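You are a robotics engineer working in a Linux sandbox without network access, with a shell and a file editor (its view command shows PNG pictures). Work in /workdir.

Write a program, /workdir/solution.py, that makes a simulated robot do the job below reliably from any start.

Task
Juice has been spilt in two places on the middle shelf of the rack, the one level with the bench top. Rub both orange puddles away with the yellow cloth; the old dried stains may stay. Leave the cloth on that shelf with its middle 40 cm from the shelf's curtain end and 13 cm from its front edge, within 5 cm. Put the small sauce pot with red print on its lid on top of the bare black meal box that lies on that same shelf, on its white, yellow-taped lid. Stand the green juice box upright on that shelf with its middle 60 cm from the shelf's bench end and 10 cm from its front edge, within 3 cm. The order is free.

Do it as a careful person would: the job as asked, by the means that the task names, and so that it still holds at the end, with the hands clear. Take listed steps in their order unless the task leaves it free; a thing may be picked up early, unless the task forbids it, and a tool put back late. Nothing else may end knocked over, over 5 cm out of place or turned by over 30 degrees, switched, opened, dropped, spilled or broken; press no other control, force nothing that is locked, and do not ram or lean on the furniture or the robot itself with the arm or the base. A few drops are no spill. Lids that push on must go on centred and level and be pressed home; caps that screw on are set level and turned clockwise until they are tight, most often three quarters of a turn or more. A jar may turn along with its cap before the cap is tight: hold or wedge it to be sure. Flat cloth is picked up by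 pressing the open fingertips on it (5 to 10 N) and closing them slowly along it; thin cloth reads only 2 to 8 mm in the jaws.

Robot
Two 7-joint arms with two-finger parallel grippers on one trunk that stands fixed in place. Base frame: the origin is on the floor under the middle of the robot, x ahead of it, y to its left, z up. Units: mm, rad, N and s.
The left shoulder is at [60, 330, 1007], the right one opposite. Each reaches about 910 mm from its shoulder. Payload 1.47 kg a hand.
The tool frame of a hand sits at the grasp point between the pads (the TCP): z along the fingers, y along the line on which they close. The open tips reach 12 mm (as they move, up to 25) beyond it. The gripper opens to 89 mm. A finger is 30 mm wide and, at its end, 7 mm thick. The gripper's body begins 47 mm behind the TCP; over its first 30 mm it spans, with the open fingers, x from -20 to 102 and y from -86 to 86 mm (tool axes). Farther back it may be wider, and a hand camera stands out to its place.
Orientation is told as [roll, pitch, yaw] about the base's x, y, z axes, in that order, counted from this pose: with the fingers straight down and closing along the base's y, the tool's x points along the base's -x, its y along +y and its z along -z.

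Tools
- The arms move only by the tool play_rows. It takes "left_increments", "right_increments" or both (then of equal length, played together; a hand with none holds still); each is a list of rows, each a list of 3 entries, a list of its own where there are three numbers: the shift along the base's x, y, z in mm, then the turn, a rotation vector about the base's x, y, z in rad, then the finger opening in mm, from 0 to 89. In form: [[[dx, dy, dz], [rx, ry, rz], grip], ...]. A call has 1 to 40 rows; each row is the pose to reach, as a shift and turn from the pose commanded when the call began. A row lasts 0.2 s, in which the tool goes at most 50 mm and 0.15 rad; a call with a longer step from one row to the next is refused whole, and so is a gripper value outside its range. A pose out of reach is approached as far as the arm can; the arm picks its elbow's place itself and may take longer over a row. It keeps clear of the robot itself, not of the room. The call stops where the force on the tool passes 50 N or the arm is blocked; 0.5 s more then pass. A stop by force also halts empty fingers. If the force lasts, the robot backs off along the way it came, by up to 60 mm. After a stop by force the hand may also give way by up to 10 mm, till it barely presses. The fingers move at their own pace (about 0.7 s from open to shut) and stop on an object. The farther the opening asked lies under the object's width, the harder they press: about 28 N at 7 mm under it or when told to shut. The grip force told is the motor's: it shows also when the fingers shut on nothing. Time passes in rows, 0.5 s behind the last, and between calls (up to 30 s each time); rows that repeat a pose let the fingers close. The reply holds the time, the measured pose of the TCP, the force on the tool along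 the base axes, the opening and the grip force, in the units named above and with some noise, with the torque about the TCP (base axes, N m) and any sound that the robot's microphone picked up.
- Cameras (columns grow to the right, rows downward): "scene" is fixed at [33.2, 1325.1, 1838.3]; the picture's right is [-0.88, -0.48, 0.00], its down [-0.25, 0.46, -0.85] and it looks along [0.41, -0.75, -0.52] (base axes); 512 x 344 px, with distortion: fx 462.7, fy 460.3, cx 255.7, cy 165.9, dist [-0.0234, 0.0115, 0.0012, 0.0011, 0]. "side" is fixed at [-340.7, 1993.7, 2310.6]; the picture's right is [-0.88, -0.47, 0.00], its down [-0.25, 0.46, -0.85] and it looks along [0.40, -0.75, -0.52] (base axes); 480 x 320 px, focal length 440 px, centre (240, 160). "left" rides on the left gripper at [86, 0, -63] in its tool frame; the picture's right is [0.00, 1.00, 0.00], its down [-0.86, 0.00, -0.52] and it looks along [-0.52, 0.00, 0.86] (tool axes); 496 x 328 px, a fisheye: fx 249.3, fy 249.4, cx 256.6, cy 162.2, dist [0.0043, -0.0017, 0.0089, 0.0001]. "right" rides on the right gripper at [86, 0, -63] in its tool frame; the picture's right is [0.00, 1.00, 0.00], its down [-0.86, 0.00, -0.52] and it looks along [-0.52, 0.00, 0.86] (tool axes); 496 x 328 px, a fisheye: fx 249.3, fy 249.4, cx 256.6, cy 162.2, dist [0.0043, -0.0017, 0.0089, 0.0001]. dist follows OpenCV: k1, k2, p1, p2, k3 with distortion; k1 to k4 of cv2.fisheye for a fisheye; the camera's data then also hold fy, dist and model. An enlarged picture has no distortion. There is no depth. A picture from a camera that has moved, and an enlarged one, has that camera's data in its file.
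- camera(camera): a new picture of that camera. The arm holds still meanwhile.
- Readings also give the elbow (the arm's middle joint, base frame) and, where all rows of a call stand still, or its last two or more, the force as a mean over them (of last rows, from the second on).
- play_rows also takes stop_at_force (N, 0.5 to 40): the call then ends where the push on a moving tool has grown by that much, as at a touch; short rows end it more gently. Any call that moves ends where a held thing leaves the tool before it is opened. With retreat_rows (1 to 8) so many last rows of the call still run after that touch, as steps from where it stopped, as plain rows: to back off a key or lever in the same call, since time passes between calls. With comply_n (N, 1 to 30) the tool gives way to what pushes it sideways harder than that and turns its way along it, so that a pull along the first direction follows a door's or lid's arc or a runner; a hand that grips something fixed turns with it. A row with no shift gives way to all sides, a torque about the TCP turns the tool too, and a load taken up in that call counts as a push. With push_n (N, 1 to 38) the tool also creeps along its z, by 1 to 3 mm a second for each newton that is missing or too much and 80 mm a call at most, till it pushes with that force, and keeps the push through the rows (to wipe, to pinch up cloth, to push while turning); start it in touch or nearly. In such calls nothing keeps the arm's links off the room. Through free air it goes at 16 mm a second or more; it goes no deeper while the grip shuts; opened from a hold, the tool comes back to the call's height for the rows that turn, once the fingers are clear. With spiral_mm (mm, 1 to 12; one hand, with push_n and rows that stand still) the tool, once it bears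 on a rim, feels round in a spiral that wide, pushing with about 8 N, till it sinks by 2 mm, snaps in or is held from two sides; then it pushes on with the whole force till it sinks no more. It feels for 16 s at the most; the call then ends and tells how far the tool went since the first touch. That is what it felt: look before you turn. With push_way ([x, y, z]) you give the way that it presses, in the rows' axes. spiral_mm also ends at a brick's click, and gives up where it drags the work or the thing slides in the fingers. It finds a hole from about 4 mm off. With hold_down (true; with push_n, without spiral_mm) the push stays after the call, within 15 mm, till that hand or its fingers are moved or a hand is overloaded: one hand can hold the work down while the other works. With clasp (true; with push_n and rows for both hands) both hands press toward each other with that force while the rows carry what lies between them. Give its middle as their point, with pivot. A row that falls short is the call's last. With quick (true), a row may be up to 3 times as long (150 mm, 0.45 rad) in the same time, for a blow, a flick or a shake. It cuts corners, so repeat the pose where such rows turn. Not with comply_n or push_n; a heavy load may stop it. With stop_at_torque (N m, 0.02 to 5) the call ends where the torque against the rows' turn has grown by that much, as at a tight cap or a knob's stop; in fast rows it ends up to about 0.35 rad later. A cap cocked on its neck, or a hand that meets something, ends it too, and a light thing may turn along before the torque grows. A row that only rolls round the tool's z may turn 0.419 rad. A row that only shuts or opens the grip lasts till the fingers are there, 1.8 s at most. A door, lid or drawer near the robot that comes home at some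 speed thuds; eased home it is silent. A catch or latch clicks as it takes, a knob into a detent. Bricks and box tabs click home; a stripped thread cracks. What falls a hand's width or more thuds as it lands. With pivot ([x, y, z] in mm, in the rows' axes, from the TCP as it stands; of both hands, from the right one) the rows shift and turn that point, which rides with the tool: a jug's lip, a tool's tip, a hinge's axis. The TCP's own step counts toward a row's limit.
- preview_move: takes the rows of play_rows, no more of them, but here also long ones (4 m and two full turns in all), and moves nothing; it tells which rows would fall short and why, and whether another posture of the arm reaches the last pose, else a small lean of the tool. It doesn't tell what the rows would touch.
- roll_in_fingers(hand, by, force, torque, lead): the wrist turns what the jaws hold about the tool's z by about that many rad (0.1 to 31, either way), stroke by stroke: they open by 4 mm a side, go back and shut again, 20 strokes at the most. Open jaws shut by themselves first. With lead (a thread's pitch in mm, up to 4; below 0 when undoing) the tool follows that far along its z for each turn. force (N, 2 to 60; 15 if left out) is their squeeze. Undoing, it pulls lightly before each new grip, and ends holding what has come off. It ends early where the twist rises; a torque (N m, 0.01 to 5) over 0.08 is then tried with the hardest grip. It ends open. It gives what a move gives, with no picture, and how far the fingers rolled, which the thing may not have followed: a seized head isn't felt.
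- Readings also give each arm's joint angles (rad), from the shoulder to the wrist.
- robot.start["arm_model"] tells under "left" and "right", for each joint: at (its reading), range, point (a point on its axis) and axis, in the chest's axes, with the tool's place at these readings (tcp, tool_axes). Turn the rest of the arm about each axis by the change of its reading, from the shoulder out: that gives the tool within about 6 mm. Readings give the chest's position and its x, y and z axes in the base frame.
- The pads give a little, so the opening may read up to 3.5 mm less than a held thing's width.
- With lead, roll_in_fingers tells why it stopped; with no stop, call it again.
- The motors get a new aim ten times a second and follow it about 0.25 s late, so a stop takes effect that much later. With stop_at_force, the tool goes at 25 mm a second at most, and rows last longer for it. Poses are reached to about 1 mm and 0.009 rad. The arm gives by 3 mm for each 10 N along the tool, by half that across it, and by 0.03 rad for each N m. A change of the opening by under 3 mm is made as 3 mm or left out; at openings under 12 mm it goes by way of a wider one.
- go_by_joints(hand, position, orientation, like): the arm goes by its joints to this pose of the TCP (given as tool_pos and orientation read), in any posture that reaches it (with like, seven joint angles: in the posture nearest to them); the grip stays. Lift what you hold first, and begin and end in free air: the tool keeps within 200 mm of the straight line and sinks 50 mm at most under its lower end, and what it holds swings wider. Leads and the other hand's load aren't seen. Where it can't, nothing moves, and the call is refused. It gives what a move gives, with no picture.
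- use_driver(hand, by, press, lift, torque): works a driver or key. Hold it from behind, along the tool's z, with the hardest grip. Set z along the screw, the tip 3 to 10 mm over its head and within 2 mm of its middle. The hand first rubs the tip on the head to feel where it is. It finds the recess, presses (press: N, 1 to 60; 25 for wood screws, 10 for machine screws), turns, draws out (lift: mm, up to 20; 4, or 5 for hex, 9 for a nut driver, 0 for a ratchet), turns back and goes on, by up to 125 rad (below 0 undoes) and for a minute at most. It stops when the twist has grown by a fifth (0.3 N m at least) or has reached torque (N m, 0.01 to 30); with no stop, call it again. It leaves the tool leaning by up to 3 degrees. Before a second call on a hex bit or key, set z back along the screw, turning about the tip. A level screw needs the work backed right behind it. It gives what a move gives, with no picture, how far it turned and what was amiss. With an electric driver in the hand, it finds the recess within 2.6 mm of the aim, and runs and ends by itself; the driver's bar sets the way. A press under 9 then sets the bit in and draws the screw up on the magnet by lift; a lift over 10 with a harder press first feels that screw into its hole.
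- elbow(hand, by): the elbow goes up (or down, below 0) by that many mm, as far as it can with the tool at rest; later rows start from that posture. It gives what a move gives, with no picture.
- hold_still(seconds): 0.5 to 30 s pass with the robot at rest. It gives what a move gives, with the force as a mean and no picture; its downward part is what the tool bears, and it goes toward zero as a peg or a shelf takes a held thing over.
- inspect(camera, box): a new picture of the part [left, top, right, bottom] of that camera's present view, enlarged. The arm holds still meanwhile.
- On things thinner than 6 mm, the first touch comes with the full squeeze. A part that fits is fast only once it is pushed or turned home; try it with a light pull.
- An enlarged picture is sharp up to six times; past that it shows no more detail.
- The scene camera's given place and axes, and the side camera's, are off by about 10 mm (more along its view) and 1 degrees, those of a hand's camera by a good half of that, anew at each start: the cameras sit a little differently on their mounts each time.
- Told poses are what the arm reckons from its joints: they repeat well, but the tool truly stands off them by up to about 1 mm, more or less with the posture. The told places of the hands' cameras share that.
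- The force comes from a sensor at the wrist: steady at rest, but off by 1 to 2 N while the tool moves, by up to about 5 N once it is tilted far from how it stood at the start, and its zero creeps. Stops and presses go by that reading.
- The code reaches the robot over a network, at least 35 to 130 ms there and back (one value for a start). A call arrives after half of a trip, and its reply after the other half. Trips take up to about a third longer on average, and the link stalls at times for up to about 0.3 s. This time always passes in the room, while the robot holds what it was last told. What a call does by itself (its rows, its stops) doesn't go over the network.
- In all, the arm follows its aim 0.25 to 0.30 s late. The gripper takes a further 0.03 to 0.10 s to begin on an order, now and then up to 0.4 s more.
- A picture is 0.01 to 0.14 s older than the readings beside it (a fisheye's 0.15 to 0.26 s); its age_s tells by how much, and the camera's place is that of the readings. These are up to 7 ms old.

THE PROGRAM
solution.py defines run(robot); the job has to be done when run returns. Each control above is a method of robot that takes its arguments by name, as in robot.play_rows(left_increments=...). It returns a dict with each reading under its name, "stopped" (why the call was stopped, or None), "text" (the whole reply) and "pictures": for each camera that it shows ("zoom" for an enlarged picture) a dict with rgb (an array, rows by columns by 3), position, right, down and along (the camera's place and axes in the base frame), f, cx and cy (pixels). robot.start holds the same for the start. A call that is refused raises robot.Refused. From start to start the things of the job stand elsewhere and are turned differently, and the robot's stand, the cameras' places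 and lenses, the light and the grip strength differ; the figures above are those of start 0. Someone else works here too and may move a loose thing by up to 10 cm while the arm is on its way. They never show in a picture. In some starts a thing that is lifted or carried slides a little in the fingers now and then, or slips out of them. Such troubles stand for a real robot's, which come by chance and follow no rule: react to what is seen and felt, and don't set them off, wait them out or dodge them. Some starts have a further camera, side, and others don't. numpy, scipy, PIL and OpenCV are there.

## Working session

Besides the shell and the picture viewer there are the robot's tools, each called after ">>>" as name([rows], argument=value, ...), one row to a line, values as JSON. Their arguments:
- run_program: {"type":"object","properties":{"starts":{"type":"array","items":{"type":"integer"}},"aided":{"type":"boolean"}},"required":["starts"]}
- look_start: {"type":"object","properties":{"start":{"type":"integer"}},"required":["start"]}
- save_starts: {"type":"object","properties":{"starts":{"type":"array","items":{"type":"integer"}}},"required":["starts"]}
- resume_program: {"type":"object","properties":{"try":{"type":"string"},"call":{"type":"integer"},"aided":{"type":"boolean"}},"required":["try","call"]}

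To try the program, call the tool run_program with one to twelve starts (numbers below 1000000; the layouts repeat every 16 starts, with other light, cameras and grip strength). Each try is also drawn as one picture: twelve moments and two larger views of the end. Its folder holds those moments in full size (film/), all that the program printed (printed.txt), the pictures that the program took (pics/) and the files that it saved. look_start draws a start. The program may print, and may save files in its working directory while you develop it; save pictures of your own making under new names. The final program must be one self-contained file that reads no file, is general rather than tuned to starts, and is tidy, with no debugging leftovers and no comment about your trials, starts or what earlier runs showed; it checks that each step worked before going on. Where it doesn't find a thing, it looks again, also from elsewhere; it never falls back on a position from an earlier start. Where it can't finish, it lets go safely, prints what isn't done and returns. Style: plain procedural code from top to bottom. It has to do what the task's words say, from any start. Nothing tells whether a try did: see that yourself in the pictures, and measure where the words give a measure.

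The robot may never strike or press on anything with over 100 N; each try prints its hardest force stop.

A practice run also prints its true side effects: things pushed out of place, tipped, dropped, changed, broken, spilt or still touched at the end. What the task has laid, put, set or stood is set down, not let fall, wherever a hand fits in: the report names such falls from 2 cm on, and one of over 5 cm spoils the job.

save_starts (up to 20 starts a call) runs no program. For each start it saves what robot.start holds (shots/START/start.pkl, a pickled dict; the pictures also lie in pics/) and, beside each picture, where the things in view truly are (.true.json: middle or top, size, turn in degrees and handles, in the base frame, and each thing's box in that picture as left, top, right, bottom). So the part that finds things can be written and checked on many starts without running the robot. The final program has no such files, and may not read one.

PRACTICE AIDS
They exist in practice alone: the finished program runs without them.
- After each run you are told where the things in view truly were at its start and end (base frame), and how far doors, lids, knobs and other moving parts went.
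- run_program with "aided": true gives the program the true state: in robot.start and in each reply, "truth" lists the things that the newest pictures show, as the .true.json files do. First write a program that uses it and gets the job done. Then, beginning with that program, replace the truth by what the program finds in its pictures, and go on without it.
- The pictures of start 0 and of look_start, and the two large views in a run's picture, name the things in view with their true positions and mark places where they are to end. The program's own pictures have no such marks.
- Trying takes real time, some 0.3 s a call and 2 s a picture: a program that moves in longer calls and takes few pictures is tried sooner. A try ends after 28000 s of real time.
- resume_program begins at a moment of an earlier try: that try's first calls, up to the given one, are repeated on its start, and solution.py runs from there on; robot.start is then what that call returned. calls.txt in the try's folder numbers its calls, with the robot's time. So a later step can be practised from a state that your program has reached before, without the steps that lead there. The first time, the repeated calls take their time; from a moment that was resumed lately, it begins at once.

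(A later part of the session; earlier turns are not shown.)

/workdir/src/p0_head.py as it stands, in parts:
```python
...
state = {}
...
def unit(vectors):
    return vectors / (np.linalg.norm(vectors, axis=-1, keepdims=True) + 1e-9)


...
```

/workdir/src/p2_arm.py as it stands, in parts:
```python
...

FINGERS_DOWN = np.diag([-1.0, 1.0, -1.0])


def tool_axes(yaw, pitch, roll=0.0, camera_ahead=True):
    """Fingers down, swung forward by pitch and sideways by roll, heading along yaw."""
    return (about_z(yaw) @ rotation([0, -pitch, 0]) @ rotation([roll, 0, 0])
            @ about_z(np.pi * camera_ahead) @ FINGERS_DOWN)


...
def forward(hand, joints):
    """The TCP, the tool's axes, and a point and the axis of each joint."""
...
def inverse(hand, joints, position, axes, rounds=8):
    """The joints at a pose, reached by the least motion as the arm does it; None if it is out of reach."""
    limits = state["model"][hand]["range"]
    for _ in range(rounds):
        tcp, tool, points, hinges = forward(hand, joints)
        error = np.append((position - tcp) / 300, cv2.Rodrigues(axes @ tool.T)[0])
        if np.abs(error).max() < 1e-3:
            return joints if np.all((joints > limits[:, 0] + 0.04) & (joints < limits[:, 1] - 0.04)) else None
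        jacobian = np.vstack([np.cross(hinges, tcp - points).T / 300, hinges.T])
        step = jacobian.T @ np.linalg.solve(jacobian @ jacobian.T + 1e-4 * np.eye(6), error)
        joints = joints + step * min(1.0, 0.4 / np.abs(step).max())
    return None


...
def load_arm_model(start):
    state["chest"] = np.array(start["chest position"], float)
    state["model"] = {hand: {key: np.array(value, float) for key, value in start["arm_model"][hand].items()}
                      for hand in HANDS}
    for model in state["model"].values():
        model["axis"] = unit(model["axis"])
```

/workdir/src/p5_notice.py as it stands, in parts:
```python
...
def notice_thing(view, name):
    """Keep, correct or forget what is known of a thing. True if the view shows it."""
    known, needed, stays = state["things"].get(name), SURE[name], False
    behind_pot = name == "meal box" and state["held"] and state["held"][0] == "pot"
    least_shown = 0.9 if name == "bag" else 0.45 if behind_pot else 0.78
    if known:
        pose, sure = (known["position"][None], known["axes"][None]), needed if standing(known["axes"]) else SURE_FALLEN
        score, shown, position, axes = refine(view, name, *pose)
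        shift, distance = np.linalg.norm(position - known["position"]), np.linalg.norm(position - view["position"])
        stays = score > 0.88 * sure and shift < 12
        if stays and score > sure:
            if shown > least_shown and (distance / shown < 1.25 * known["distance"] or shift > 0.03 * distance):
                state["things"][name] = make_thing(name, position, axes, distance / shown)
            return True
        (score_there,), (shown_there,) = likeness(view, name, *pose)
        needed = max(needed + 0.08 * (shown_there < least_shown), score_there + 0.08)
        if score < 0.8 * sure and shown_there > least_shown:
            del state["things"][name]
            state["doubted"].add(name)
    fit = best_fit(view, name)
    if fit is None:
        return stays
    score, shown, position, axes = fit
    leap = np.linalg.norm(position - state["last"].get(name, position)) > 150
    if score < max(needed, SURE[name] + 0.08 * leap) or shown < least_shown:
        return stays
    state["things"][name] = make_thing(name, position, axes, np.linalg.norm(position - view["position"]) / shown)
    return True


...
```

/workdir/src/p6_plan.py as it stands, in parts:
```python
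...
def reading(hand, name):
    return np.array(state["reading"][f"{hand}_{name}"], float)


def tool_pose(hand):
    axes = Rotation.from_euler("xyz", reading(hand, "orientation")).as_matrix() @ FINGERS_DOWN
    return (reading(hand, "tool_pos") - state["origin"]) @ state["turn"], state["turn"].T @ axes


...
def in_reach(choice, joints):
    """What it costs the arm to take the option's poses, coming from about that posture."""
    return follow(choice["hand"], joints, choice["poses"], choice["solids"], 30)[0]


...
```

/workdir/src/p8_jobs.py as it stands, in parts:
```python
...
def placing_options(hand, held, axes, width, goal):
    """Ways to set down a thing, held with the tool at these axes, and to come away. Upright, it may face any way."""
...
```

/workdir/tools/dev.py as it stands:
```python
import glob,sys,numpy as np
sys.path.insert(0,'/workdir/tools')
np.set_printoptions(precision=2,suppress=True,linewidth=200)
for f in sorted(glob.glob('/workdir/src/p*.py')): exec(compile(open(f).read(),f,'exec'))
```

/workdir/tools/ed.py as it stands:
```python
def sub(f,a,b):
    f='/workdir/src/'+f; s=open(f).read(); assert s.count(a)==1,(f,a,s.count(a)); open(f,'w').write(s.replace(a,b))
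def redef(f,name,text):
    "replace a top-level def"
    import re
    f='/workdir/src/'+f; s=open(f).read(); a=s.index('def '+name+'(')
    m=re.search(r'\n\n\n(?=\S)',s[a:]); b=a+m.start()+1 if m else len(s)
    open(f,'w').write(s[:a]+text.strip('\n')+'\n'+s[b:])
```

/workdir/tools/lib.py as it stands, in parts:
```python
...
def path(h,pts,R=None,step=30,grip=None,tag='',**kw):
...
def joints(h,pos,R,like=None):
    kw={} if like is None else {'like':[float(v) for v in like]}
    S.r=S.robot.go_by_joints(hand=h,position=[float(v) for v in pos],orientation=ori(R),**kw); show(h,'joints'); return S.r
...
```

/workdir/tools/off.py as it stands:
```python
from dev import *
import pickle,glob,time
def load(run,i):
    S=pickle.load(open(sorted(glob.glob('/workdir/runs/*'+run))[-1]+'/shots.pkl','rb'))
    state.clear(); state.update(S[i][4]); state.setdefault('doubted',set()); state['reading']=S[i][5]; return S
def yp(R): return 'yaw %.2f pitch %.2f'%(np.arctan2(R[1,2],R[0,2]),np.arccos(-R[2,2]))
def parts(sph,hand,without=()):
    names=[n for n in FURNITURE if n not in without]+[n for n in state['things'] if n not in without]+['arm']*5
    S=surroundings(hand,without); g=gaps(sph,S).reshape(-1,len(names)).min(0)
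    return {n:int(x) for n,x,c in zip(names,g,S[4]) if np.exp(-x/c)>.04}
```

>>> run_program(starts=[116,105,114,109,101,108,106,110], aided=true)

```text
start 116: the program ran to its end; ended at 190 s after 77 calls; force stops 0; side effects: none; picture: runs/021_start116/film.png
truly, at the start (base frame, mm): cleaning cloth middle [620.0, 199.0, 921.0], its own corners [[541.0, 267.0, 912.0], [538.0, 253.0, 918.0], [530.0, 254.0, 923.0], [550.0, 267.0, 930.0]], 29% lying open; middle rack shelf top [709.0, 0.0, 909.0], turned -90.0 degrees; chilli sauce pot middle [863.0, -102.0, 925.0], turned -128.0 degrees; taped box of rice middle [656.0, -267.0, 934.0], turned -20.0 degrees; juice box middle [700.0, -140.0, 968.0], turned -90.0 degrees; order slip middle [549.0, -106.0, 1479.0], its own corners [[504.0, -61.0, 1351.0], [496.0, -123.0, 1358.0], [591.0, -144.0, 1605.0], [598.0, -88.0, 1593.0]], 44% lying open; order slip middle [529.0, 178.0, 1456.0], its own corners [[500.0, 186.0, 1334.0], [500.0, 124.0, 1339.0], [576.0, 164.0, 1577.0], [575.0, 223.0, 1572.0]], 37% lying open; bag of order one middle [595.0, -208.0, 1481.0]; bag of order two middle [585.0, 102.0, 1474.0]; lid middle [700.0, -140.0, 1025.0], turned -90.0 degrees; bag of order three middle [574.0, 409.0, 1476.0]
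truly, at the end (base frame, mm): cleaning cloth middle [628.0, 201.0, 925.0], its own corners [[554.0, 267.0, 912.0], [550.0, 251.0, 918.0], [544.0, 257.0, 922.0], [563.0, 270.0, 927.0]], 24% lying open; middle rack shelf top [709.0, 0.0, 909.0], turned -90.0 degrees; chilli sauce pot middle [657.0, -265.0, 976.0], turned -102.0 degrees; taped box of rice middle [656.0, -267.0, 934.0], turned -20.0 degrees; juice box middle [599.0, 3.0, 968.0], turned -78.0 degrees; order slip middle [520.0, 512.0, 1421.0], its own corners [[497.0, 549.0, 1272.0], [496.0, 490.0, 1259.0], [566.0, 480.0, 1578.0], [567.0, 546.0, 1577.0]], 27% lying open; bag of order three middle [574.0, 409.0, 1476.0]; order slip middle [529.0, 178.0, 1456.0], its own corners [[500.0, 186.0, 1334.0], [500.0, 124.0, 1339.0], [576.0, 164.0, 1577.0], [575.0, 223.0, 1572.0]], 37% lying open; bag of order one middle [595.0, -208.0, 1481.0]; order label middle [763.0, -502.0, 1106.0], its own corners [[740.0, -464.0, 1069.0], [757.0, -540.0, 1069.0], [781.0, -540.0, 1144.0], [778.0, -462.0, 1144.0]], 59% lying open; order slip middle [549.0, -106.0, 1479.0], its own corners [[504.0, -61.0, 1351.0], [496.0, -123.0, 1358.0], [591.0, -144.0, 1605.0], [598.0, -88.0, 1593.0]], 44% lying open

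start 105: the program ran to its end; ended at 166 s after 65 calls; force stops 0; side effects: none; picture: runs/021_start105/film.png
truly, at the start (base frame, mm): cleaning cloth middle [720.0, 399.0, 921.0], its own corners [[641.0, 467.0, 912.0], [638.0, 453.0, 918.0], [631.0, 454.0, 923.0], [650.0, 467.0, 930.0]], 29% lying open; middle rack shelf top [809.0, 200.0, 909.0], turned -90.0 degrees; chilli sauce pot middle [923.0, 135.0, 925.0], turned 5.0 degrees; taped box of rice middle [705.0, -126.0, 934.0], turned 95.0 degrees; juice box middle [800.0, 60.0, 968.0], turned -90.0 degrees; order slip middle [629.0, 378.0, 1456.0], its own corners [[600.0, 386.0, 1334.0], [600.0, 324.0, 1339.0], [676.0, 364.0, 1577.0], [675.0, 423.0, 1572.0]], 37% lying open; bag of order two middle [685.0, 302.0, 1474.0]
truly, at the end (base frame, mm): cleaning cloth middle [731.0, 402.0, 926.0], its own corners [[650.0, 459.0, 912.0], [650.0, 444.0, 918.0], [643.0, 449.0, 922.0], [668.0, 472.0, 923.0]], 23% lying open; middle rack shelf top [809.0, 200.0, 909.0], turned -90.0 degrees; chilli sauce pot middle [707.0, -127.0, 976.0], turned 13.0 degrees; taped box of rice middle [705.0, -126.0, 934.0], turned 95.0 degrees; juice box middle [702.0, 202.0, 968.0], turned -97.0 degrees; order slip middle [629.0, 378.0, 1456.0], its own corners [[600.0, 386.0, 1334.0], [600.0, 324.0, 1339.0], [676.0, 364.0, 1577.0], [675.0, 423.0, 1572.0]], 37% lying open; lid middle [702.0, 202.0, 1025.0], turned -97.0 degrees

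start 114: the program ran to its end; ended at 203 s after 86 calls; force stops 0; side effects: none; picture: runs/021_start114/film.png
truly, at the start (base frame, mm): cleaning cloth middle [620.0, 399.0, 921.0], its own corners [[541.0, 467.0, 912.0], [538.0, 453.0, 918.0], [531.0, 454.0, 923.0], [550.0, 467.0, 930.0]], 29% lying open; middle rack shelf top [709.0, 200.0, 909.0], turned -90.0 degrees; chilli sauce pot middle [652.0, -298.0, 925.0], turned -146.0 degrees; taped box of rice middle [614.0, -155.0, 934.0], turned -177.0 degrees; juice box middle [700.0, 60.0, 968.0], turned -90.0 degrees; bag of order one middle [595.0, -8.0, 1481.0]; order slip middle [549.0, 94.0, 1479.0], its own corners [[504.0, 139.0, 1351.0], [496.0, 77.0, 1358.0], [591.0, 56.0, 1605.0], [598.0, 112.0, 1593.0]], 44% lying open; order slip middle [529.0, 378.0, 1456.0], its own corners [[500.0, 386.0, 1334.0], [500.0, 324.0, 1339.0], [576.0, 364.0, 1577.0], [575.0, 423.0, 1572.0]], 37% lying open; bag of order two middle [585.0, 302.0, 1474.0]; lid middle [700.0, 60.0, 1025.0], turned -90.0 degrees; order label middle [763.0, -302.0, 1106.0], its own corners [[740.0, -264.0, 1069.0], [757.0, -340.0, 1069.0], [781.0, -340.0, 1144.0], [778.0, -262.0, 1144.0]], 59% lying open
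truly, at the end (base frame, mm): cleaning cloth middle [635.0, 402.0, 924.0], its own corners [[562.0, 471.0, 912.0], [557.0, 458.0, 918.0], [549.0, 460.0, 923.0], [570.0, 475.0, 929.0]], 25% lying open; middle rack shelf top [709.0, 200.0, 909.0], turned -90.0 degrees; chilli sauce pot middle [613.0, -158.0, 976.0], turned -105.0 degrees; taped box of rice middle [614.0, -155.0, 934.0], turned -177.0 degrees; juice box middle [597.0, 198.0, 968.0], turned -73.0 degrees; lid middle [597.0, 198.0, 1025.0], turned -73.0 degrees; order slip middle [529.0, 378.0, 1456.0], its own corners [[500.0, 386.0, 1334.0], [500.0, 324.0, 1339.0], [576.0, 364.0, 1577.0], [575.0, 423.0, 1572.0]], 37% lying open; bag of order two middle [585.0, 302.0, 1474.0]; order label middle [763.0, -302.0, 1106.0], its own corners [[740.0, -264.0, 1069.0], [757.0, -340.0, 1069.0], [781.0, -340.0, 1144.0], [778.0, -262.0, 1144.0]], 59% lying open
truly, parts that move: spray bottle trigger turns from 0 (shut) to 20 (open) degrees: -0 at the start, -0 to -0 on the way, -0 at the end

start 109: the program ran to its end; ended at 218 s after 72 calls; force stops 0; side effects: none; picture: runs/021_start109/film.png
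truly, at the start (base frame, mm): cleaning cloth middle [620.0, 599.0, 921.0], its own corners [[541.0, 667.0, 912.0], [538.0, 653.0, 918.0], [531.0, 654.0, 923.0], [550.0, 667.0, 930.0]], 29% lying open; middle rack shelf top [709.0, 400.0, 909.0], turned -90.0 degrees; chilli sauce pot middle [546.0, 271.0, 925.0], turned 34.0 degrees; taped box of rice middle [615.0, 1.0, 934.0], turned 179.0 degrees; juice box middle [700.0, 260.0, 968.0], turned -90.0 degrees; order slip middle [549.0, 294.0, 1479.0], its own corners [[504.0, 339.0, 1351.0], [496.0, 277.0, 1358.0], [591.0, 256.0, 1605.0], [599.0, 312.0, 1593.0]], 44% lying open; order slip middle [529.0, 578.0, 1456.0], its own corners [[500.0, 586.0, 1334.0], [500.0, 524.0, 1339.0], [576.0, 564.0, 1577.0], [575.0, 623.0, 1572.0]], 37% lying open; bag of order two middle [585.0, 502.0, 1474.0]; bag of order one middle [595.0, 192.0, 1481.0]
truly, at the end (base frame, mm): cleaning cloth middle [631.0, 597.0, 924.0], its own corners [[556.0, 664.0, 912.0], [552.0, 652.0, 917.0], [544.0, 653.0, 923.0], [566.0, 666.0, 928.0]], 25% lying open; middle rack shelf top [709.0, 400.0, 909.0], turned -90.0 degrees; chilli sauce pot middle [615.0, 6.0, 976.0], turned 20.0 degrees; taped box of rice middle [615.0, 1.0, 934.0], turned 179.0 degrees; juice box middle [599.0, 400.0, 968.0], turned -85.0 degrees; lid middle [599.0, 400.0, 1025.0], turned -85.0 degrees; order slip middle [549.0, 294.0, 1479.0], its own corners [[504.0, 339.0, 1351.0], [496.0, 277.0, 1358.0], [591.0, 256.0, 1605.0], [599.0, 312.0, 1593.0]], 44% lying open; bag of order two middle [585.0, 502.0, 1474.0]; order slip middle [529.0, 578.0, 1456.0], its own corners [[500.0, 586.0, 1334.0], [500.0, 524.0, 1339.0], [576.0, 564.0, 1577.0], [575.0, 623.0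, 1572.0]], 37% lying open; bag of order one middle [595.0, 192.0, 1481.0]
truly, parts that move: spray bottle trigger turns from 0 (shut) to 20 (open) degrees: -0 at the start, -0 to -0 on the way, -0 at the end

start 101: the program ran to its end; ended at 164 s after 68 calls; force stops 0; side effects: none; picture: runs/021_start101/film.png
truly, at the start (base frame, mm): cleaning cloth middle [670.0, 449.0, 921.0], its own corners [[591.0, 517.0, 912.0], [588.0, 503.0, 918.0], [581.0, 504.0, 923.0], [600.0, 517.0, 930.0]], 29% lying open; middle rack shelf top [759.0, 250.0, 909.0], turned -90.0 degrees; chilli sauce pot middle [727.0, -150.0, 925.0], turned -96.0 degrees; taped box of rice middle [608.0, -148.0, 934.0], turned 75.0 degrees; juice box middle [750.0, 110.0, 968.0], turned -90.0 degrees; bag of order one middle [645.0, 42.0, 1481.0]; order slip middle [599.0, 144.0, 1479.0], its own corners [[554.0, 189.0, 1351.0], [546.0, 127.0, 1358.0], [641.0, 106.0, 1605.0], [648.0, 162.0, 1593.0]], 44% lying open; lid middle [750.0, 110.0, 1025.0], turned -90.0 degrees; order slip middle [579.0, 428.0, 1456.0], its own corners [[550.0, 436.0, 1334.0], [550.0, 374.0, 1339.0], [626.0, 414.0, 1577.0], [625.0, 473.0, 1572.0]], 37% lying open; bag of order two middle [635.0, 352.0, 1474.0]
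truly, at the end (base frame, mm): cleaning cloth middle [685.0, 451.0, 922.0], its own corners [[615.0, 524.0, 912.0], [609.0, 510.0, 918.0], [599.0, 510.0, 923.0], [620.0, 526.0, 929.0]], 27% lying open; middle rack shelf top [759.0, 250.0, 909.0], turned -90.0 degrees; chilli sauce pot middle [609.0, -147.0, 976.0], turned -75.0 degrees; taped box of rice middle [608.0, -148.0, 934.0], turned 75.0 degrees; juice box middle [648.0, 247.0, 968.0], turned -65.0 degrees; lid middle [648.0, 247.0, 1025.0], turned -65.0 degrees; order slip middle [579.0, 428.0, 1456.0], its own corners [[550.0, 436.0, 1334.0], [550.0, 374.0, 1339.0], [626.0, 414.0, 1577.0], [625.0, 473.0, 1572.0]], 37% lying open; bag of order two middle [635.0, 352.0, 1474.0]
truly, parts that move: spray bottle trigger turns from 0 (shut) to 20 (open) degrees: -0 at the start, -0 to -0 on the way, -0 at the end

start 108: the program ran to its end; ended at 155 s after 68 calls; force stops 0; side effects: none; picture: runs/021_start108/film.png
truly, at the start (base frame, mm): cleaning cloth middle [720.0, 400.0, 921.0], its own corners [[641.0, 467.0, 912.0], [638.0, 453.0, 918.0], [630.0, 454.0, 923.0], [650.0, 468.0, 930.0]], 29% lying open; middle rack shelf top [809.0, 200.0, 909.0], turned -90.0 degrees; chilli sauce pot middle [639.0, -231.0, 925.0], turned -81.0 degrees; taped box of rice middle [667.0, -57.0, 934.0], turned -175.0 degrees; juice box middle [800.0, 60.0, 968.0], turned -90.0 degrees; order slip middle [629.0, 379.0, 1456.0], its own corners [[600.0, 386.0, 1334.0], [600.0, 324.0, 1339.0], [676.0, 364.0, 1577.0], [675.0, 423.0, 1572.0]], 37% lying open; bag of order one middle [695.0, -7.0, 1481.0]; order slip middle [649.0, 94.0, 1479.0], its own corners [[604.0, 139.0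, 1351.0], [596.0, 77.0, 1358.0], [691.0, 56.0, 1605.0], [698.0, 112.0, 1593.0]], 44% lying open
truly, at the end (base frame, mm): cleaning cloth middle [735.0, 401.0, 924.0], its own corners [[666.0, 472.0, 912.0], [659.0, 459.0, 918.0], [650.0, 459.0, 923.0], [671.0, 477.0, 929.0]], 25% lying open; middle rack shelf top [809.0, 200.0, 909.0], turned -90.0 degrees; chilli sauce pot middle [668.0, -58.0, 976.0], turned -68.0 degrees; taped box of rice middle [667.0, -57.0, 934.0], turned -175.0 degrees; juice box middle [699.0, 201.0, 968.0], turned -75.0 degrees; lid middle [699.0, 201.0, 1025.0], turned -75.0 degrees; order slip middle [629.0, 379.0, 1456.0], its own corners [[600.0, 386.0, 1334.0], [600.0, 324.0, 1339.0], [676.0, 364.0, 1577.0], [675.0, 423.0, 1572.0]], 37% lying open

start 106: the program ran to its end; ended at 183 s after 77 calls; force stops 0; side effects: none; picture: runs/021_start106/film.png
truly, at the start (base frame, mm): cleaning cloth middle [620.0, 399.0, 921.0], its own corners [[541.0, 467.0, 912.0], [538.0, 453.0, 918.0], [531.0, 454.0, 923.0], [550.0, 467.0, 930.0]], 29% lying open; middle rack shelf top [709.0, 200.0, 909.0], turned -90.0 degrees; chilli sauce pot middle [840.0, -85.0, 925.0], turned -119.0 degrees; taped box of rice middle [608.0, -181.0, 934.0], turned 68.0 degrees; juice box middle [700.0, 60.0, 968.0], turned -90.0 degrees; bag of order one middle [595.0, -8.0, 1481.0]; order slip middle [529.0, 378.0, 1456.0], its own corners [[500.0, 386.0, 1334.0], [500.0, 324.0, 1339.0], [576.0, 364.0, 1577.0], [575.0, 423.0, 1572.0]], 37% lying open; order slip middle [549.0, 94.0, 1479.0], its own corners [[504.0, 139.0, 1351.0], [496.0, 77.0, 1358.0], [591.0, 56.0, 1605.0], [598.0, 112.0, 1593.0]], 44% lying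 open; bag of order two middle [585.0, 302.0, 1474.0]; lid middle [700.0, 60.0, 1025.0], turned -90.0 degrees; bag of order three middle [574.0, 609.0, 1476.0]
truly, at the end (base frame, mm): cleaning cloth middle [633.0, 399.0, 923.0], its own corners [[559.0, 468.0, 912.0], [554.0, 454.0, 918.0], [547.0, 456.0, 923.0], [567.0, 472.0, 929.0]], 25% lying open; middle rack shelf top [709.0, 200.0, 909.0], turned -90.0 degrees; chilli sauce pot middle [606.0, -183.0, 976.0], turned -85.0 degrees; taped box of rice middle [608.0, -181.0, 934.0], turned 68.0 degrees; juice box middle [596.0, 199.0, 968.0], turned -73.0 degrees; lid middle [596.0, 199.0, 1025.0], turned -73.0 degrees; order slip middle [529.0, 378.0, 1456.0], its own corners [[500.0, 386.0, 1334.0], [500.0, 324.0, 1339.0], [576.0, 364.0, 1577.0], [575.0, 423.0, 1572.0]], 37% lying open; bag of order two middle [585.0, 302.0, 1474.0]; order label middle [763.0, -302.0, 1106.0], its own corners [[740.0, -264.0, 1069.0], [757.0, -340.0, 1069.0], [781.0, -340.0, 1144.0], [778.0, -262.0, 1144.0]], 59% lying open; bag of order three middle [574.0, 609.0, 1476.0]

start 110: the program ran to its end; ended at 176 s after 78 calls; force stops 0; side effects: none; picture: runs/021_start110/film.png
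truly, at the start (base frame, mm): cleaning cloth middle [720.0, 400.0, 921.0], its own corners [[641.0, 467.0, 912.0], [638.0, 453.0, 918.0], [630.0, 454.0, 923.0], [650.0, 468.0, 930.0]], 29% lying open; middle rack shelf top [809.0, 200.0, 909.0], turned -90.0 degrees; chilli sauce pot middle [670.0, 113.0, 925.0], turned 30.0 degrees; taped box of rice middle [679.0, -220.0, 934.0], turned -172.0 degrees; juice box middle [800.0, 60.0, 968.0], turned -90.0 degrees; order slip middle [629.0, 379.0, 1456.0], its own corners [[600.0, 386.0, 1334.0], [600.0, 324.0, 1339.0], [676.0, 364.0, 1577.0], [675.0, 423.0, 1572.0]], 37% lying open; lid middle [800.0, 60.0, 1025.0], turned -90.0 degrees
truly, at the end (base frame, mm): cleaning cloth middle [734.0, 403.0, 924.0], its own corners [[664.0, 474.0, 912.0], [659.0, 466.0, 918.0], [652.0, 466.0, 923.0], [673.0, 476.0, 930.0]], 25% lying open; middle rack shelf top [809.0, 200.0, 909.0], turned -90.0 degrees; chilli sauce pot middle [680.0, -224.0, 976.0], turned 16.0 degrees; taped box of rice middle [679.0, -220.0, 934.0], turned -172.0 degrees; juice box middle [700.0, 198.0, 968.0], turned -75.0 degrees; order slip middle [629.0, 379.0, 1456.0], its own corners [[600.0, 386.0, 1334.0], [600.0, 324.0, 1339.0], [676.0, 364.0, 1577.0], [675.0, 423.0, 1572.0]], 37% lying open; lid middle [700.0, 198.0, 1025.0], turned -75.0 degrees
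```

```bash
cd /workdir && python3 tools/brief.py 021; for s in 116 114 109 110; do echo == $s; grep -v truth runs/021_start$s/log.txt | sed -n '/>sight_box/,/<set_down/p' | grep -E 'look|plan|sight' | head -14| cut -c1-170; done
```

```text
021_start101 L5 |wipe#5 |pot#7 |0.]#12 END t=164.3 real=664 looks=19 
021_start105 L9 |wipe#5 |pot#7 |0.]#12 END t=166.2 real=679 looks=18 
021_start106 L10 |wipe#5 |pot#7 |0.]#12 END t=183.2 real=701 looks=18 
021_start108 L12 |wipe#5 |pot#8 |0.]#13 END t=154.5 real=656 looks=19 
021_start109 L13 |wipe#7 |pot#9 PICK_UP-FAIL PICK_UP-FAIL |0.]#16 NOOPT END t=218.1 real=764 looks=22 
021_start110 L14 |wipe#5 |pot#7 |0.]#12 END t=176.2 real=711 looks=19 
021_start114 L2 |wipe#7 |pot#10 |0.]#15 END t=202.7 real=727 looks=22 
021_start116 L4 |wipe#5 |pot#7 cost0.73 NOOPT NOOPT NOOPT NOOPT NOOPT NOOPT NOOPT NOOPT NOOPT NOOPT SET_DOWN-FAIL |pot#11 cost0.79 |0.]#16 END t=190.2 real=764 looks=21 
== 116
 97.6  566 >sight_box right 54.0
 97.6  567 <sight_box False
123.0  614 >sight_box right 54.0
123.0  636   plan right cost 0.05 total 0.79 [118. 334.  99.] yaw 0.07 pitch 0.75 vias 3 21.6s
147.0  680   look#13 r mjb m(157,332,0,159) j(202,460,0,2) p(118,334,67,24) b(299,134,0,0) c(128,799,0,10) wet [80]
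147.0  680 <sight_box True
147.0  680   plan right cost 0.04 total 0.06 [157. 332.  99.] yaw 0.07 pitch 0.75 vias 0 0.0s
149.9  686   look#14 r mjb m(157,332,0,159) j(200,460,0,-3) p(157,331,65,24) b(299,134,0,0) c(128,799,0,10) wet [80]
== 114
111.0  538 >sight_box right 54.0
111.0  542   plan right cost 0.05 total 0.29 [ 74. 246.  99.] yaw 0.05 pitch 0.65 vias 3 3.8s
119.7  562   look#12 r mb m(113,243,0,3) j(200,462,0,-2) p(74,247,66,34) c(132,803,0,5) b(296,140,0,-1) wet [128]
119.7  562 <sight_box True
119.7  562   plan right cost 0.04 total 0.06 [113. 243.  99.] yaw 0.18 pitch 0.65 vias 0 0.0s
121.9  570   look#13 r b m(113,243,0,3) j(200,462,0,-2) p(114,243,65,41) c(132,803,0,5) b(296,140,0,-1) wet [128]
== 109
123.3  562 >sight_box left 54.0
123.3  563   plan left cost 0.04 total 0.29 [ 75. 204.  99.] yaw -0.19 pitch 0.75 vias 4 1.4s
130.3  578   look#13 l mb m(116,206,0,-1) j(200,465,0,-2) c(126,798,0,7) b(296,147,0,179) p(76,205,66,-7) wet []
130.3  578 <sight_box True
130.3  578   plan left cost 0.04 total 0.06 [116. 206.  99.] yaw -0.32 pitch 0.75 vias 0 0.0s
132.4  583   look#14 l b m(116,206,0,-1) j(200,465,0,-2) c(126,798,0,7) b(297,142,0,180) p(116,205,66,-15) wet []
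== 110
 91.7  544 >sight_box left 54.0
 91.7  546   plan left cost 0.04 total 0.30 [ 39. 184. 100.] yaw -0.45 pitch 0.75 vias 4 1.4s
100.3  563   look#9 l mb m(80,178,0,8) j(199,458,0,-4) p(40,183,66,-15) b(301,138,0,-3) c(130,799,0,7) wet [112]
100.3  563 <sight_box True
100.3  563   plan left cost 0.04 total 0.06 [ 79. 178. 100.] yaw -0.44 pitch 0.75 vias 0 0.0s
102.5  569   look#10 l mb m(80,178,0,8) j(199,458,0,-4) p(81,178,66,-14) b(297,145,0,-1) c(130,799,0,7) wet [112]
```

View /workdir/runs/021_start109/film.png

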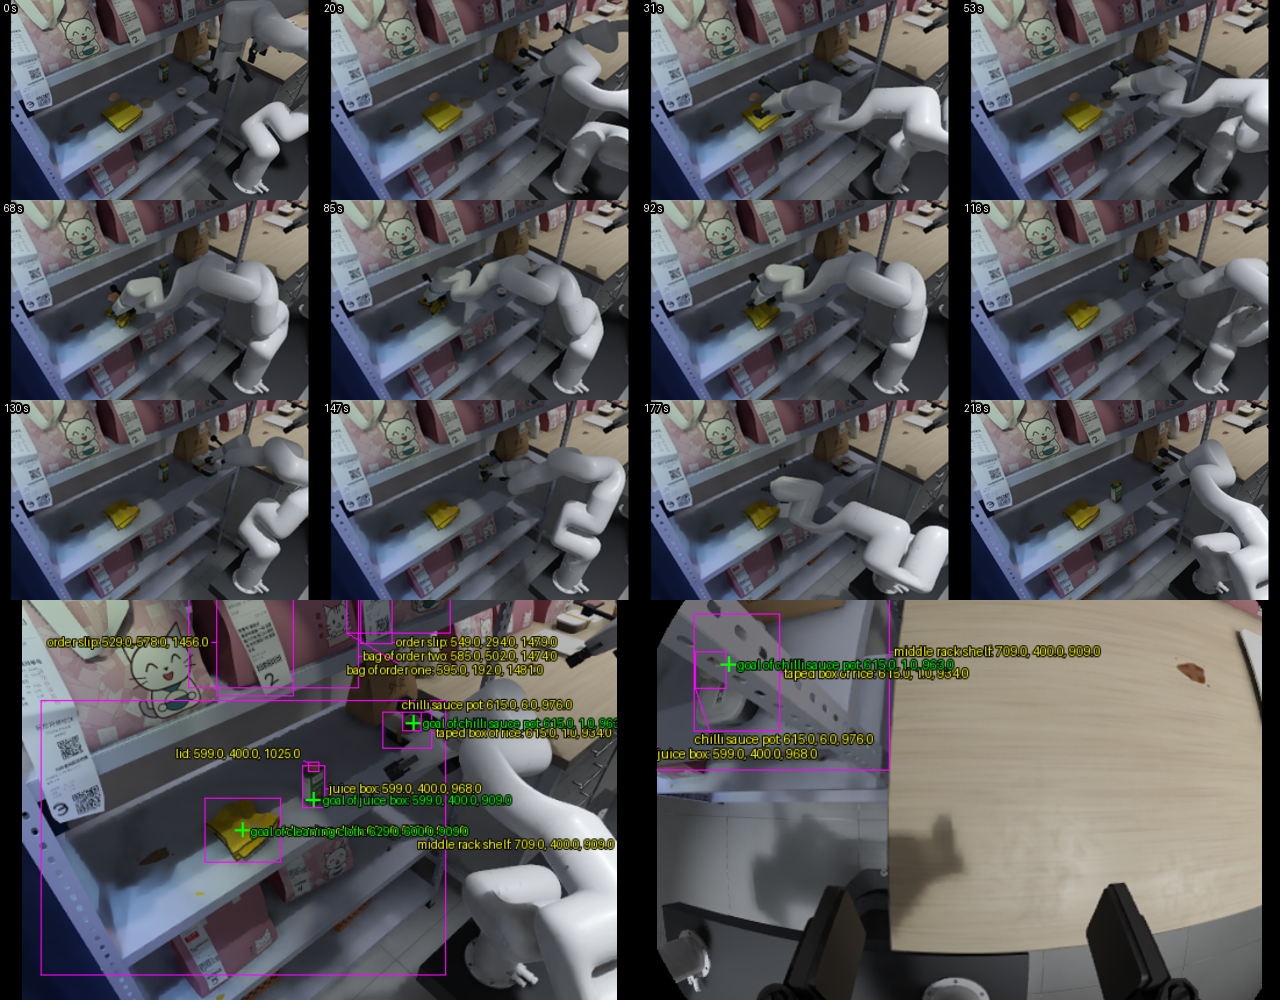

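```bash
cd /workdir && grep -v truth runs/021_start116/log.txt | sed -n '/>transfer pot/,/<transfer/p' | cut -c1-170 | sed -n '1,50p' | grep -v 'NO OPTION' ; grep -m2 'NO OPTION' runs/021_start116/log.txt; echo; sed -n '/>transfer pot/,/<pick_up True/p' runs/021_start109/log.txt | cut -c1-190 | head -30; tail -22 runs/021_start109/log.txt | grep -v truth | cut -c1-170
```

```text
 76.1  522 >transfer pot
 76.1  528   plan right cost 0.19 total 0.73 [361. 498.  32.] yaw -0.47 pitch 0.85 vias 2 4.5s
 76.1  528 >pick_up pot
 84.5  540    play l 7 [-151.  957.  251.] yaw -0.00 pitch 0.65 w 88.8 g 0 F [ 0.1 -0.2 -0.1]  
 89.3  549    play r 17 [335. 511.  97.] yaw -0.46 pitch 0.85 w 84.0 g 0 F [ 0.2  0.  -0.4]  
 89.3  550   look#7 r p m(158,334,0,160) j(199,460,0,-3) p(364,498,0,0) b(299,134,0,0) c(128,799,0,10) wet [80]
 91.9  554    play r 2 [346. 507.  69.] yaw -0.47 pitch 0.85 w 84.0 g 0 F [ 0.2  0.  -0.3]  
 91.9  555   look#8 r p m(158,334,0,160) j(199,460,0,-3) p(365,497,0,0) b(299,134,0,0) c(128,799,0,10) wet [80]
 94.6  560    play r 6 [364. 497.  33.] yaw -0.47 pitch 0.85 w 84.0 g 0 F [-0.1  0.1 -0.1] ['stop_at_force'] 
 96.4  564    play r 1 [365. 497.  35.] yaw -0.46 pitch 0.85 w 51.6 g 13 F [-0.3 -0.3  3.3]  
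 96.4  564 <pick_up True
 96.4  564 >set_down right 54.0
 97.6  566    play r 3 [364. 497.  47.] yaw -0.47 pitch 0.85 w 51.6 g 14 F [ 0.2 -0.2 -1. ]  
 97.6  566 >sight_box right 54.0
 97.6  567 <sight_box False
 97.6  567 <set_down False
 97.6  567 >put_away right 54.0 [365.  497.2   0. ]
 97.6  567   plan right cost 0.05 total 0.14 [365. 497.  51.] yaw -0.43 pitch 0.85 vias 2 0.1s
 99.8  571    play r 3 [366. 498.  51.] yaw -0.43 pitch 0.85 w 51.6 g 12 F [ 0.2 -0.3 -0.7]  
 99.8  573   look#9 r  m(158,334,0,160) j(199,460,0,-3) p(366,498,16,2) b(299,134,0,0) c(128,799,0,10) wet [80]
103.5  581    play r 13 [366. 497.  35.] yaw -0.44 pitch 0.85 w 51.6 g 14 F [-0.1 -0.3  0.4] ['stop_at_force'] stopped in row 13 (right hand): the force on the tool chang
104.8  583    play r 1 [366. 497.  35.] yaw -0.44 pitch 0.85 w 77.6 g 0 F [-0.2  0.1  0.1]  
106.5  585    play r 5 [333. 513.  95.] yaw -0.44 pitch 0.85 w 77.6 g 0 F [ 0.2 -0.1  0. ]  
106.5  585 <put_away False
109.5  590    play r 10 [135. 497. 180.] yaw 0.15 pitch 0.90 w 88.4 g 0 F [ 0.1 -0.4 -0.4]  
109.5  591   look#10 r mjp m(158,334,0,160) j(201,458,0,-1) p(360,497,-0,1) b(299,134,0,0) c(128,799,0,10) wet [80]
109.5  591 <transfer True
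109.5  591 >transfer pot
109.5  593   plan right cost 0.11 total 0.31 [360. 497.  32.] yaw -0.32 pitch 0.75 vias 1 0.9s
109.5  593 >pick_up pot
115.0  600    play r 8 [315. 512.  84.] yaw -0.31 pitch 0.74 w 83.6 g 0 F [-0.1  0.1 -0.3]  
115.0  602   look#11 r p m(158,334,0,160) j(201,458,0,-1) p(365,500,-0,1) b(299,134,0,0) c(128,799,0,10) wet [80]
116.8  604    play r 2 [333. 506.  63.] yaw -0.32 pitch 0.75 w 83.6 g 0 F [ 0.1  0.  -0.5]  
116.8  605   look#12 r p m(158,334,0,160) j(201,458,0,-1) p(365,500,-0,1) b(299,134,0,0) c(128,799,0,10) wet [80]
119.9  609    play r 6 [364. 500.  32.] yaw -0.33 pitch 0.75 w 83.6 g 0 F [ 0.1 -0.1 -0.4] ['stop_at_force'] 
121.7  612    play r 1 [364. 500.  33.] yaw -0.33 pitch 0.75 w 52.0 g 16 F [ 0.1  0.4 -0.4]  
121.7  612 <pick_up True
121.7  612 >set_down right 54.0
123.0  614    play r 3 [364. 499.  48.] yaw -0.33 pitch 0.75 w 52.0 g 16 F [ 0.4  0.  -1. ]  
123.0  614 >sight_box right 54.0
 97.6  566   NO OPTION of 17 best [np.float64(0.05), np.float64(0.05), np.float64(0.05)] 0.1s
 97.6  566   NO OPTION of 17 best [np.float64(0.05), np.float64(0.05), np.float64(0.05)] 0.1s

 93.4  498 >transfer pot
 93.4  507   plan left cost 0.06 total 0.28 [ 46. 478.  33.] yaw -0.11 pitch 0.65 vias 1 7.3s
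 93.4  507 >pick_up pot
106.4  521    play l 11 [  4. 483.  89.] yaw -0.11 pitch 0.65 w 84.0 g 0 F [ 0.1 -0.4 -0.2]  
106.4  523   look#9 l p m(115,204,0,-2) j(200,465,0,-2) c(126,798,0,7) b(296,147,0,179) p(56,443,0,0) wet []
106.4  523     truth clean(132,797,15,yNone,tNone) chill(63,418,16,y36.0,t0) taped(115,201,25,y179.0,t0) juice(200,460,59,y-90.0,t0)
106.4  523 <pick_up False
106.4  527   plan left cost 0.05 total 0.21 [ 56. 443.  32.] yaw -0.17 pitch 0.75 vias 0 1.9s
106.4  527 >pick_up pot
111.1  534    play l 2 [  9. 453.  84.] yaw -0.17 pitch 0.75 w 84.0 g 0 F [-0.1 -1.  -0.8]  
111.1  535   look#10 l mp m(115,204,0,-2) j(200,465,0,-2) c(126,798,0,7) b(296,147,0,179) p(62,424,0,0) wet []
111.1  535     truth clean(132,797,15,yNone,tNone) chill(63,418,16,y36.0,t0) taped(115,201,25,y179.0,t0) juice(200,460,59,y-90.0,t0)
111.1  535 <pick_up False
111.1  538   plan left cost 0.06 total 0.20 [ 62. 424.  32.] yaw -0.06 pitch 0.75 vias 0 0.7s
111.1  538 >pick_up pot
115.7  543    play l 2 [ 15. 426.  84.] yaw -0.06 pitch 0.75 w 84.0 g 0 F [ 0.4 -0.5 -0.7]  
115.7  545   look#11 l mp m(115,204,0,-2) j(200,465,0,-2) c(126,798,0,7) b(296,147,0,179) p(62,423,0,0) wet []
115.7  545     truth clean(132,797,15,yNone,tNone) chill(63,418,16,y36.0,t0) taped(115,201,25,y179.0,t0) juice(200,460,59,y-90.0,t0)
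117.4  549    play l 2 [ 34. 425.  63.] yaw -0.06 pitch 0.75 w 84.0 g 0 F [-0.4 -0.1 -0.6]  
117.4  551   look#12 l p m(115,204,0,-2) j(200,465,0,-2) c(126,798,0,7) b(296,147,0,179) p(65,423,0,0) wet []
117.4  551     truth clean(132,797,15,yNone,tNone) chill(63,418,16,y36.0,t0) taped(115,201,25,y179.0,t0) juice(200,460,59,y-90.0,t0)
120.4  555    play l 6 [ 65. 423.  33.] yaw -0.06 pitch 0.75 w 84.0 g 0 F [ 0.3 -0.6 -0.5] ['stop_at_force'] 
122.1  559    play l 1 [ 65. 424.  33.] yaw -0.06 pitch 0.75 w 52.1 g 12 F [ 0.2 -0.4 -0.5]  
122.1  559 <pick_up True
153.6  627    play l 4 [200. 463.  91.] yaw 0.05 pitch 1.05 w 45.6 g 12 F [-0.4 -0.1 -3. ]  
153.6  627   plan left cost 0.00 total 0.10 [100. 600.  91.] yaw 0.08 pitch 1.05 vias 2 0.4s
157.6  636    play l 16 [100. 599.  90.] yaw 0.07 pitch 1.05 w 45.6 g 13 F [-0.3 -0.7 -2.6]  
157.6  639   look#18 l  m(116,206,0,-1) j(100,599,22,3) c(126,798,0,7) b(297,142,0,180) p(115,211,50,-15) wet []
162.6  649    play l 15 [100. 600.  69.] yaw 0.08 pitch 1.05 w 45.6 g 12 F [-0.6 -0.1 -0.7] ['stop_at_force'] stopped in row 13 (left hand): the force on the tool changed
163.8  652    play l 1 [100. 600.  69.] yaw 0.07 pitch 1.05 w 72.4 g 0 F [ 0.1 -0.7 -0.9]  
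165.3  654    play l 5 [ 51. 596. 119.] yaw 0.08 pitch 1.05 w 72.4 g 0 F [-0.2 -0.5 -0.5]  
165.3  654 <set_down True
165.3  654   NO OPTION of 36 best [np.float64(0.32), np.float64(0.38), np.float64(0.38)] 0.0s
176.9  678    play l 14 [  9. 742. 220.] yaw -0.63 pitch 0.90 w 88.7 g 0 F [ 0.  -0.4 -0.4]  
176.9  680   look#19 l jb m(116,206,0,-1) j(102,605,0,1) c(126,798,0,7) b(297,142,0,180) wet []
176.9  680 <transfer True
182.7  691    play l 9 [  0. 648. 220.] yaw -0.21 pitch 0.90 w 88.7 g 0 F [-0.2 -0.3 -0.5]  
182.7  692   look#20 l mjbc m(116,206,0,-1) j(101,602,0,3) c(133,798,0,3) b(297,142,0,180) wet []
212.6  753    play l 7 [124. 466. 180.] yaw -0.37 pitch 0.90 w 88.7 g 0 F [ 0.  -0.3 -0.5]  
212.6  755   look#21 l mpb m(116,206,0,-1) j(101,602,0,3) c(133,798,0,3) b(297,142,0,180) p(116,213,50,0) wet []
218.1  764    play l 9 [-149.  560.  251.] yaw -0.01 pitch 0.65 w 88.7 g 0 F [ 0.1 -0.2 -0.5]  
218.1  764 END m(116,206,0,-1) j(101,602,0,3) c(133,798,0,3) b(297,142,0,180) p(116,213,50,0)
```

```bash
cd /workdir && cat > /tmp/t.py <<'EOF'
import sys; sys.path.insert(0,'/workdir/tools')
from off import *
S=load('021_start116',9); hand='right'; j=reading(hand,'joint angles'); print(j, state['model'][hand]['range'].T)
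p,R=tool_pose(hand); print(p,yp(R))
j2=inverse(hand,j,np.array([364,497,47.]),tool_axes(-0.47,0.85),30); print('at lift',j2)
for i in (7,8,10,11,12,13): print(i,S[i][2][1][1])
c=state['last']['meal box']; goal=(np.append(np.maximum(c[:2]+[-40,0],30),50),np.eye(3))
for jj in (j,j2):
  if jj is None: continue
  for o in sorted(placing_options(hand,state['held'],R,54.,goal),key=lambda o:o['cost'])[:3]:
    print(in_reach(o,jj),in_reach(o,state['rest'][hand]))
EOF
python3 /tmp/t.py; grep -n 'joint' runs/021_start116/calls.txt | head -3; sed -n 30,40p runs/021_start116/calls.txt | cut -c1-200
```

```text
[ 0.33  1.21  0.32  0.5  -1.08  1.02  1.2 ] [[-3.05 -2.02 -3.05 -0.05 -3.05 -1.66 -3.05]
 [ 3.05  2.06  3.05  3.16  3.05  3.11  3.05]]
[365.85 497.6   51.23] yaw -0.43 pitch 0.85
at lift None
7 [ 0.25  1.03  0.55  0.72 -1.29  1.14  1.31]
8 [ 0.27  1.11  0.53  0.66 -1.29  1.11  1.31]
10 [-0.18 -0.01  0.55  2.08 -0.76  0.25  0.89]
11 [ 0.18  0.86  0.45  1.   -1.04  0.95  1.19]
12 [ 0.2   0.95  0.42  0.9  -1.05  0.94  1.18]
13 [-0.79 -0.14  0.94  2.36  0.3   0.12 -0.17]
0.003972200871300947 0.006735542545546995
0.006913932786644831 0.00810361431542847
0.0030462406282979553 0.0054293581926833055
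1:1 3.5 s go_by_joints
2:2 7.0 s go_by_joints
30 84.5 s play_rows
31 89.3 s play_rows
32 89.4 s camera
33 91.9 s play_rows
34 92.0 s camera
35 94.6 s play_rows
36 96.4 s play_rows
37 97.6 s play_rows
38 99.8 s play_rows
39 99.9 s camera
40 103.5 s play_rows
```

```bash
cd /workdir && cat tools/stress.py; cat > /tmp/t.py <<'EOF'
import sys; sys.path.insert(0,'/workdir/tools')
from off import *
S=load('021_start116',9); hand='right'; j=reading(hand,'joint angles')
for e in np.arange(0.2,0.8,0.05):
    j[3]=e; P=forward(hand,j)[2]; print('%.2f %.1f'%(e,np.linalg.norm(P[5]-P[1])),end=' | ')
EOF
python3 /tmp/t.py
```

```text
# python3 tools/stress.py fallen|pot|juice|box N
from off import *
import multiprocessing as mp, json
cv2.setNumThreads(1)
G=JUICE_GOAL,np.eye(3)
def layout(L):
    T=json.load(open(sorted(glob.glob('/workdir/shots/%d/pics/*scene*.true.json'%L))[0])); T=T if isinstance(T,list) else T['things']
    return {x['name']:x for x in T}
def setup(L):
    load('010_start37',3); T=layout(L); c=T['middle rack shelf']; c=np.array(c.get('centre',c.get('top')))
    state['origin']=np.array([c[0]-210,c[1]-600,909.]); state['turn']=np.eye(3)
    P=lambda n:(np.array(T[n]['centre'])-state['origin'])*[1,1,0]
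    state['things']={'meal box':make_thing('meal box',P('taped box of rice'),about_z(np.radians(T['taped box of rice']['yaw'])),1),'pot':make_thing('pot',P('chilli sauce pot'),np.eye(3),1),
      'juice':make_thing('juice',np.array([201.,460,0]),np.eye(3),1),'bag':make_thing('bag',np.array([298.,136,0]),np.eye(3),1),'cloth':{**state['things']['cloth'],'position':np.array([130.,800,0])}}
    state['reading']=dict(state['reading']); state['working']=None
    for h in HANDS: put(h,state['rest'][h])
def put(h,j):
    p,R,_,_=forward(h,j); r=state['reading']; r[h+'_joint angles']=j; r[h+'_tool_pos']=state['origin']+p; r[h+'_orientation']=Rotation.from_matrix(R@FINGERS_DOWN).as_euler('xyz')
def run_to(h,corners):
    j=reading(h,'joint angles')
    for p in through([tool_pose(h)]+corners):
        j=inverse(h,j,*p,30)
        if j is None: return False
    put(h,j); return True
def sim(name,spot):
    g=plan_grasp(name,spot)
    if g is None: return 'nograsp'
    h=g['hand']; state['working']=h
    if not run_to(h,g['way'][1:]+g['corners'][1:]): return 'ik'
    held=hold_of(name,tool_pose(h)); run_to(h,[shifted(tool_pose(h),LIFT[name]*UP)]); state['held']=held
    p=best_option(placing_options(h,held,tool_pose(h)[1],g['width'],goal_of(spot))); state['held']=None
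    if p is None: return 'noplace'
    run_to(h,p['way'][1:]+[p['down'],p['away']]); state['things'][name]=make_thing(name,goal_of(spot)[0],p['down'][1]@held[2],1)
    here=tool_pose(h); position,axes=rest_pose(h); outside=np.array([position[0],(here[0][1]+position[1])/2,position[2]-60])
    out=[k for k,goal in enumerate(((position,axes),(position,here[1]),(outside,here[1]))) if route(h,reading(h,'joint angles'),here,goal,hand_spheres(70),surroundings(h))[1]][:1]
    put(h,state['rest'][h]); state['working']=None
    return 'ok %s g%.2f p%.2f'%(h[0],g['total'],p['total'])+('' if out==[0] else ' out%s'%out)
def free(name,skip=()):
    t=state['things'][name]; s=t['size']
    pts=grid(np.linspace(-.5,.5,7),np.linspace(-.5,.5,7),[.1,.5,.9])*s if name!='pot' else circle(27,16)
    W=t['position']+pts@t['axes'].T
    return W[:,0].min()>3 and gaps(np.c_[W,np.zeros(len(W))],surroundings('left',[name,'shelf',*skip])).min()>3
def one(k):
    r=np.random.default_rng(k); L=k%16; mode=sys.argv[1]
    while True:
        setup(L); T=state['things']
        if mode in('fallen','juice'): T['pot']['position']=goal_of(None)[0]
        if mode=='fallen':
            f=r.random(); c=np.array([201,460,0])*f+(1-f)*JUICE_GOAL; a=(k//2*137.5)%360; z,A=FALLEN[int(r.random()<.25)]; R=about_z(np.radians(a))@A
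            T['juice']=make_thing('juice',c+20*R[:,2]+z*UP,R,1); n='juice'; tag='a%d z%d'%((a+180)%360-180,z)
        else:
            n={'box':'meal box'}.get(mode,mode); a=r.random()*6.283; d=r.uniform(50,100); T[n]['position']=T[n]['position']+[d*np.cos(a),d*np.sin(a),0]; tag=''
        if free(n): break
    tag='%d L%d %s %s'%(k,L,middle(T[n])[:2].round(),tag); t=time.time()
    if mode in('fallen','juice'): res=sim('juice',G)
    if mode=='fallen' and res[:2]=='no':
        s=stopover(spots_lying(),'juice',G); res='NOASIDE' if s is None else 'aside %.1f: '%yaw_of(s[1])+sim('juice',s)+' / '+sim('juice',G)
    if mode in('pot','box'):
        res=sim('pot',None)
        if res=='nograsp':
            s=stopover(spots_aside(),'pot',None); res='NOASIDE' if s is None else 'aside %s: '%s[0][:2]+sim('juice',s)+' / '+sim('pot',None)
        if np.linalg.norm(T['juice']['position']-JUICE_GOAL)>1: res+=' | '+sim('juice',G)
    return tag,res,round(time.time()-t)
if __name__=='__main__':
    R=mp.Pool(2).map(one,eval(sys.argv[2]),1); import re
    bad=[r for r in R if re.search(r'no|NO|ik|aside|out|[gp][1-9]\.',r[1]) or len(sys.argv)>3]
    if sys.argv[1]=='fallen': bad.sort(key=lambda r:int(r[0].split(' a')[1].split()[0]))
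    for r in bad: print(*r)
    print(len(R),'tried; listed',len(bad),'max time',max(r[2] for r in R))
0.20 645.6 | 0.25 647.0 | 0.30 648.0 | 0.35 648.6 | 0.40 648.8 | 0.45 648.6 | 0.50 648.0 | 0.55 647.0 | 0.60 645.6 | 0.65 643.8 | 0.70 641.6 | 0.75 639.0 | 0.80 636.0 | 
```

```bash
cd /workdir && cat > /tmp/e5.py <<'EOF'
import sys; sys.path.insert(0,'/workdir/tools')
from ed import *
sub('p2_arm.py','''FINGERS_DOWN = np.diag([-1.0, 1.0, -1.0])
''','''FINGERS_DOWN = np.diag([-1.0, 1.0, -1.0])

# The elbow's angle with the arm all but stretched. It is not to bend through to the other side.
STRETCHED = 0.45
''')
sub('p2_arm.py','''        joints = joints + step * min(1.0, 0.4 / np.abs(step).max())
''','''        joints = joints + step * min(1.0, 0.4 / np.abs(step).max())
        joints[3] = max(joints[3], STRETCHED)
''')
sub('p2_arm.py','''        model["axis"] = unit(model["axis"])
''','''        model["axis"] = unit(model["axis"])
        model["range"][3, 0] = STRETCHED - 0.2
''')
sub('p5_notice.py','''        if score < 0.8 * sure and shown_there > least_shown:
''','''        if score < 0.8 * sure and shown_there > least_shown and distance < 8 * known["size"].max():
''')
EOF
python3 /tmp/e5.py; sed -i "s/    load('010_start37',3); T=layout(L)/    load('010_start37',3); [m['range'].__setitem__((3,0),STRETCHED-.2) for m in state['model'].values()]; T=layout(L)/" tools/stress.py; cd tools; timeout 570 python3 stress.py pot 'range(64)'
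```

```text
0 L0 [93. 55.]  ok r g1.26 p0.38 | ok l g0.34 p0.07 13
4 L4 [310. 455.]  aside [100. 600.]: ok r g0.29 p0.06 / ok r g0.33 p0.28 20
9 L9 [368. 488.]  NOASIDE | ok l g0.32 p0.06 13
10 L10 [399. 299.]  aside [100. 600.]: ok l g0.32 p0.09 / ok r g1.32 p0.42 27
17 L1 [329. 281.]  NOASIDE | ok l g0.33 p0.07 17
19 L3 [280. 418.]  aside [100. 600.]: ok l g0.32 p0.09 / ok l g0.36 p0.34 19
21 L5 [194. 121.]  NOASIDE | ok l g0.30 p0.07 37
35 L3 [250. 428.]  aside [100. 600.]: ok l g0.33 p0.09 / ok l g0.35 p0.33 21
40 L8 [285. 279.]  NOASIDE | ok r g0.32 p0.06 32
41 L9 [388. 600.]  NOASIDE | ok l g0.32 p0.06 13
43 L11 [390. 317.]  NOASIDE | ok l g0.33 p0.07 20
52 L4 [305. 446.]  aside [100. 600.]: ok r g0.29 p0.06 / ok r g0.32 p0.28 21
56 L8 [322. 288.]  ok r g1.24 p0.34 | ok r g0.32 p0.06 17
57 L9 [294. 468.]  aside [100. 600.]: ok l g0.32 p0.06 / ok l g0.51 p0.36 23
64 tried; listed 14 max time 37
```

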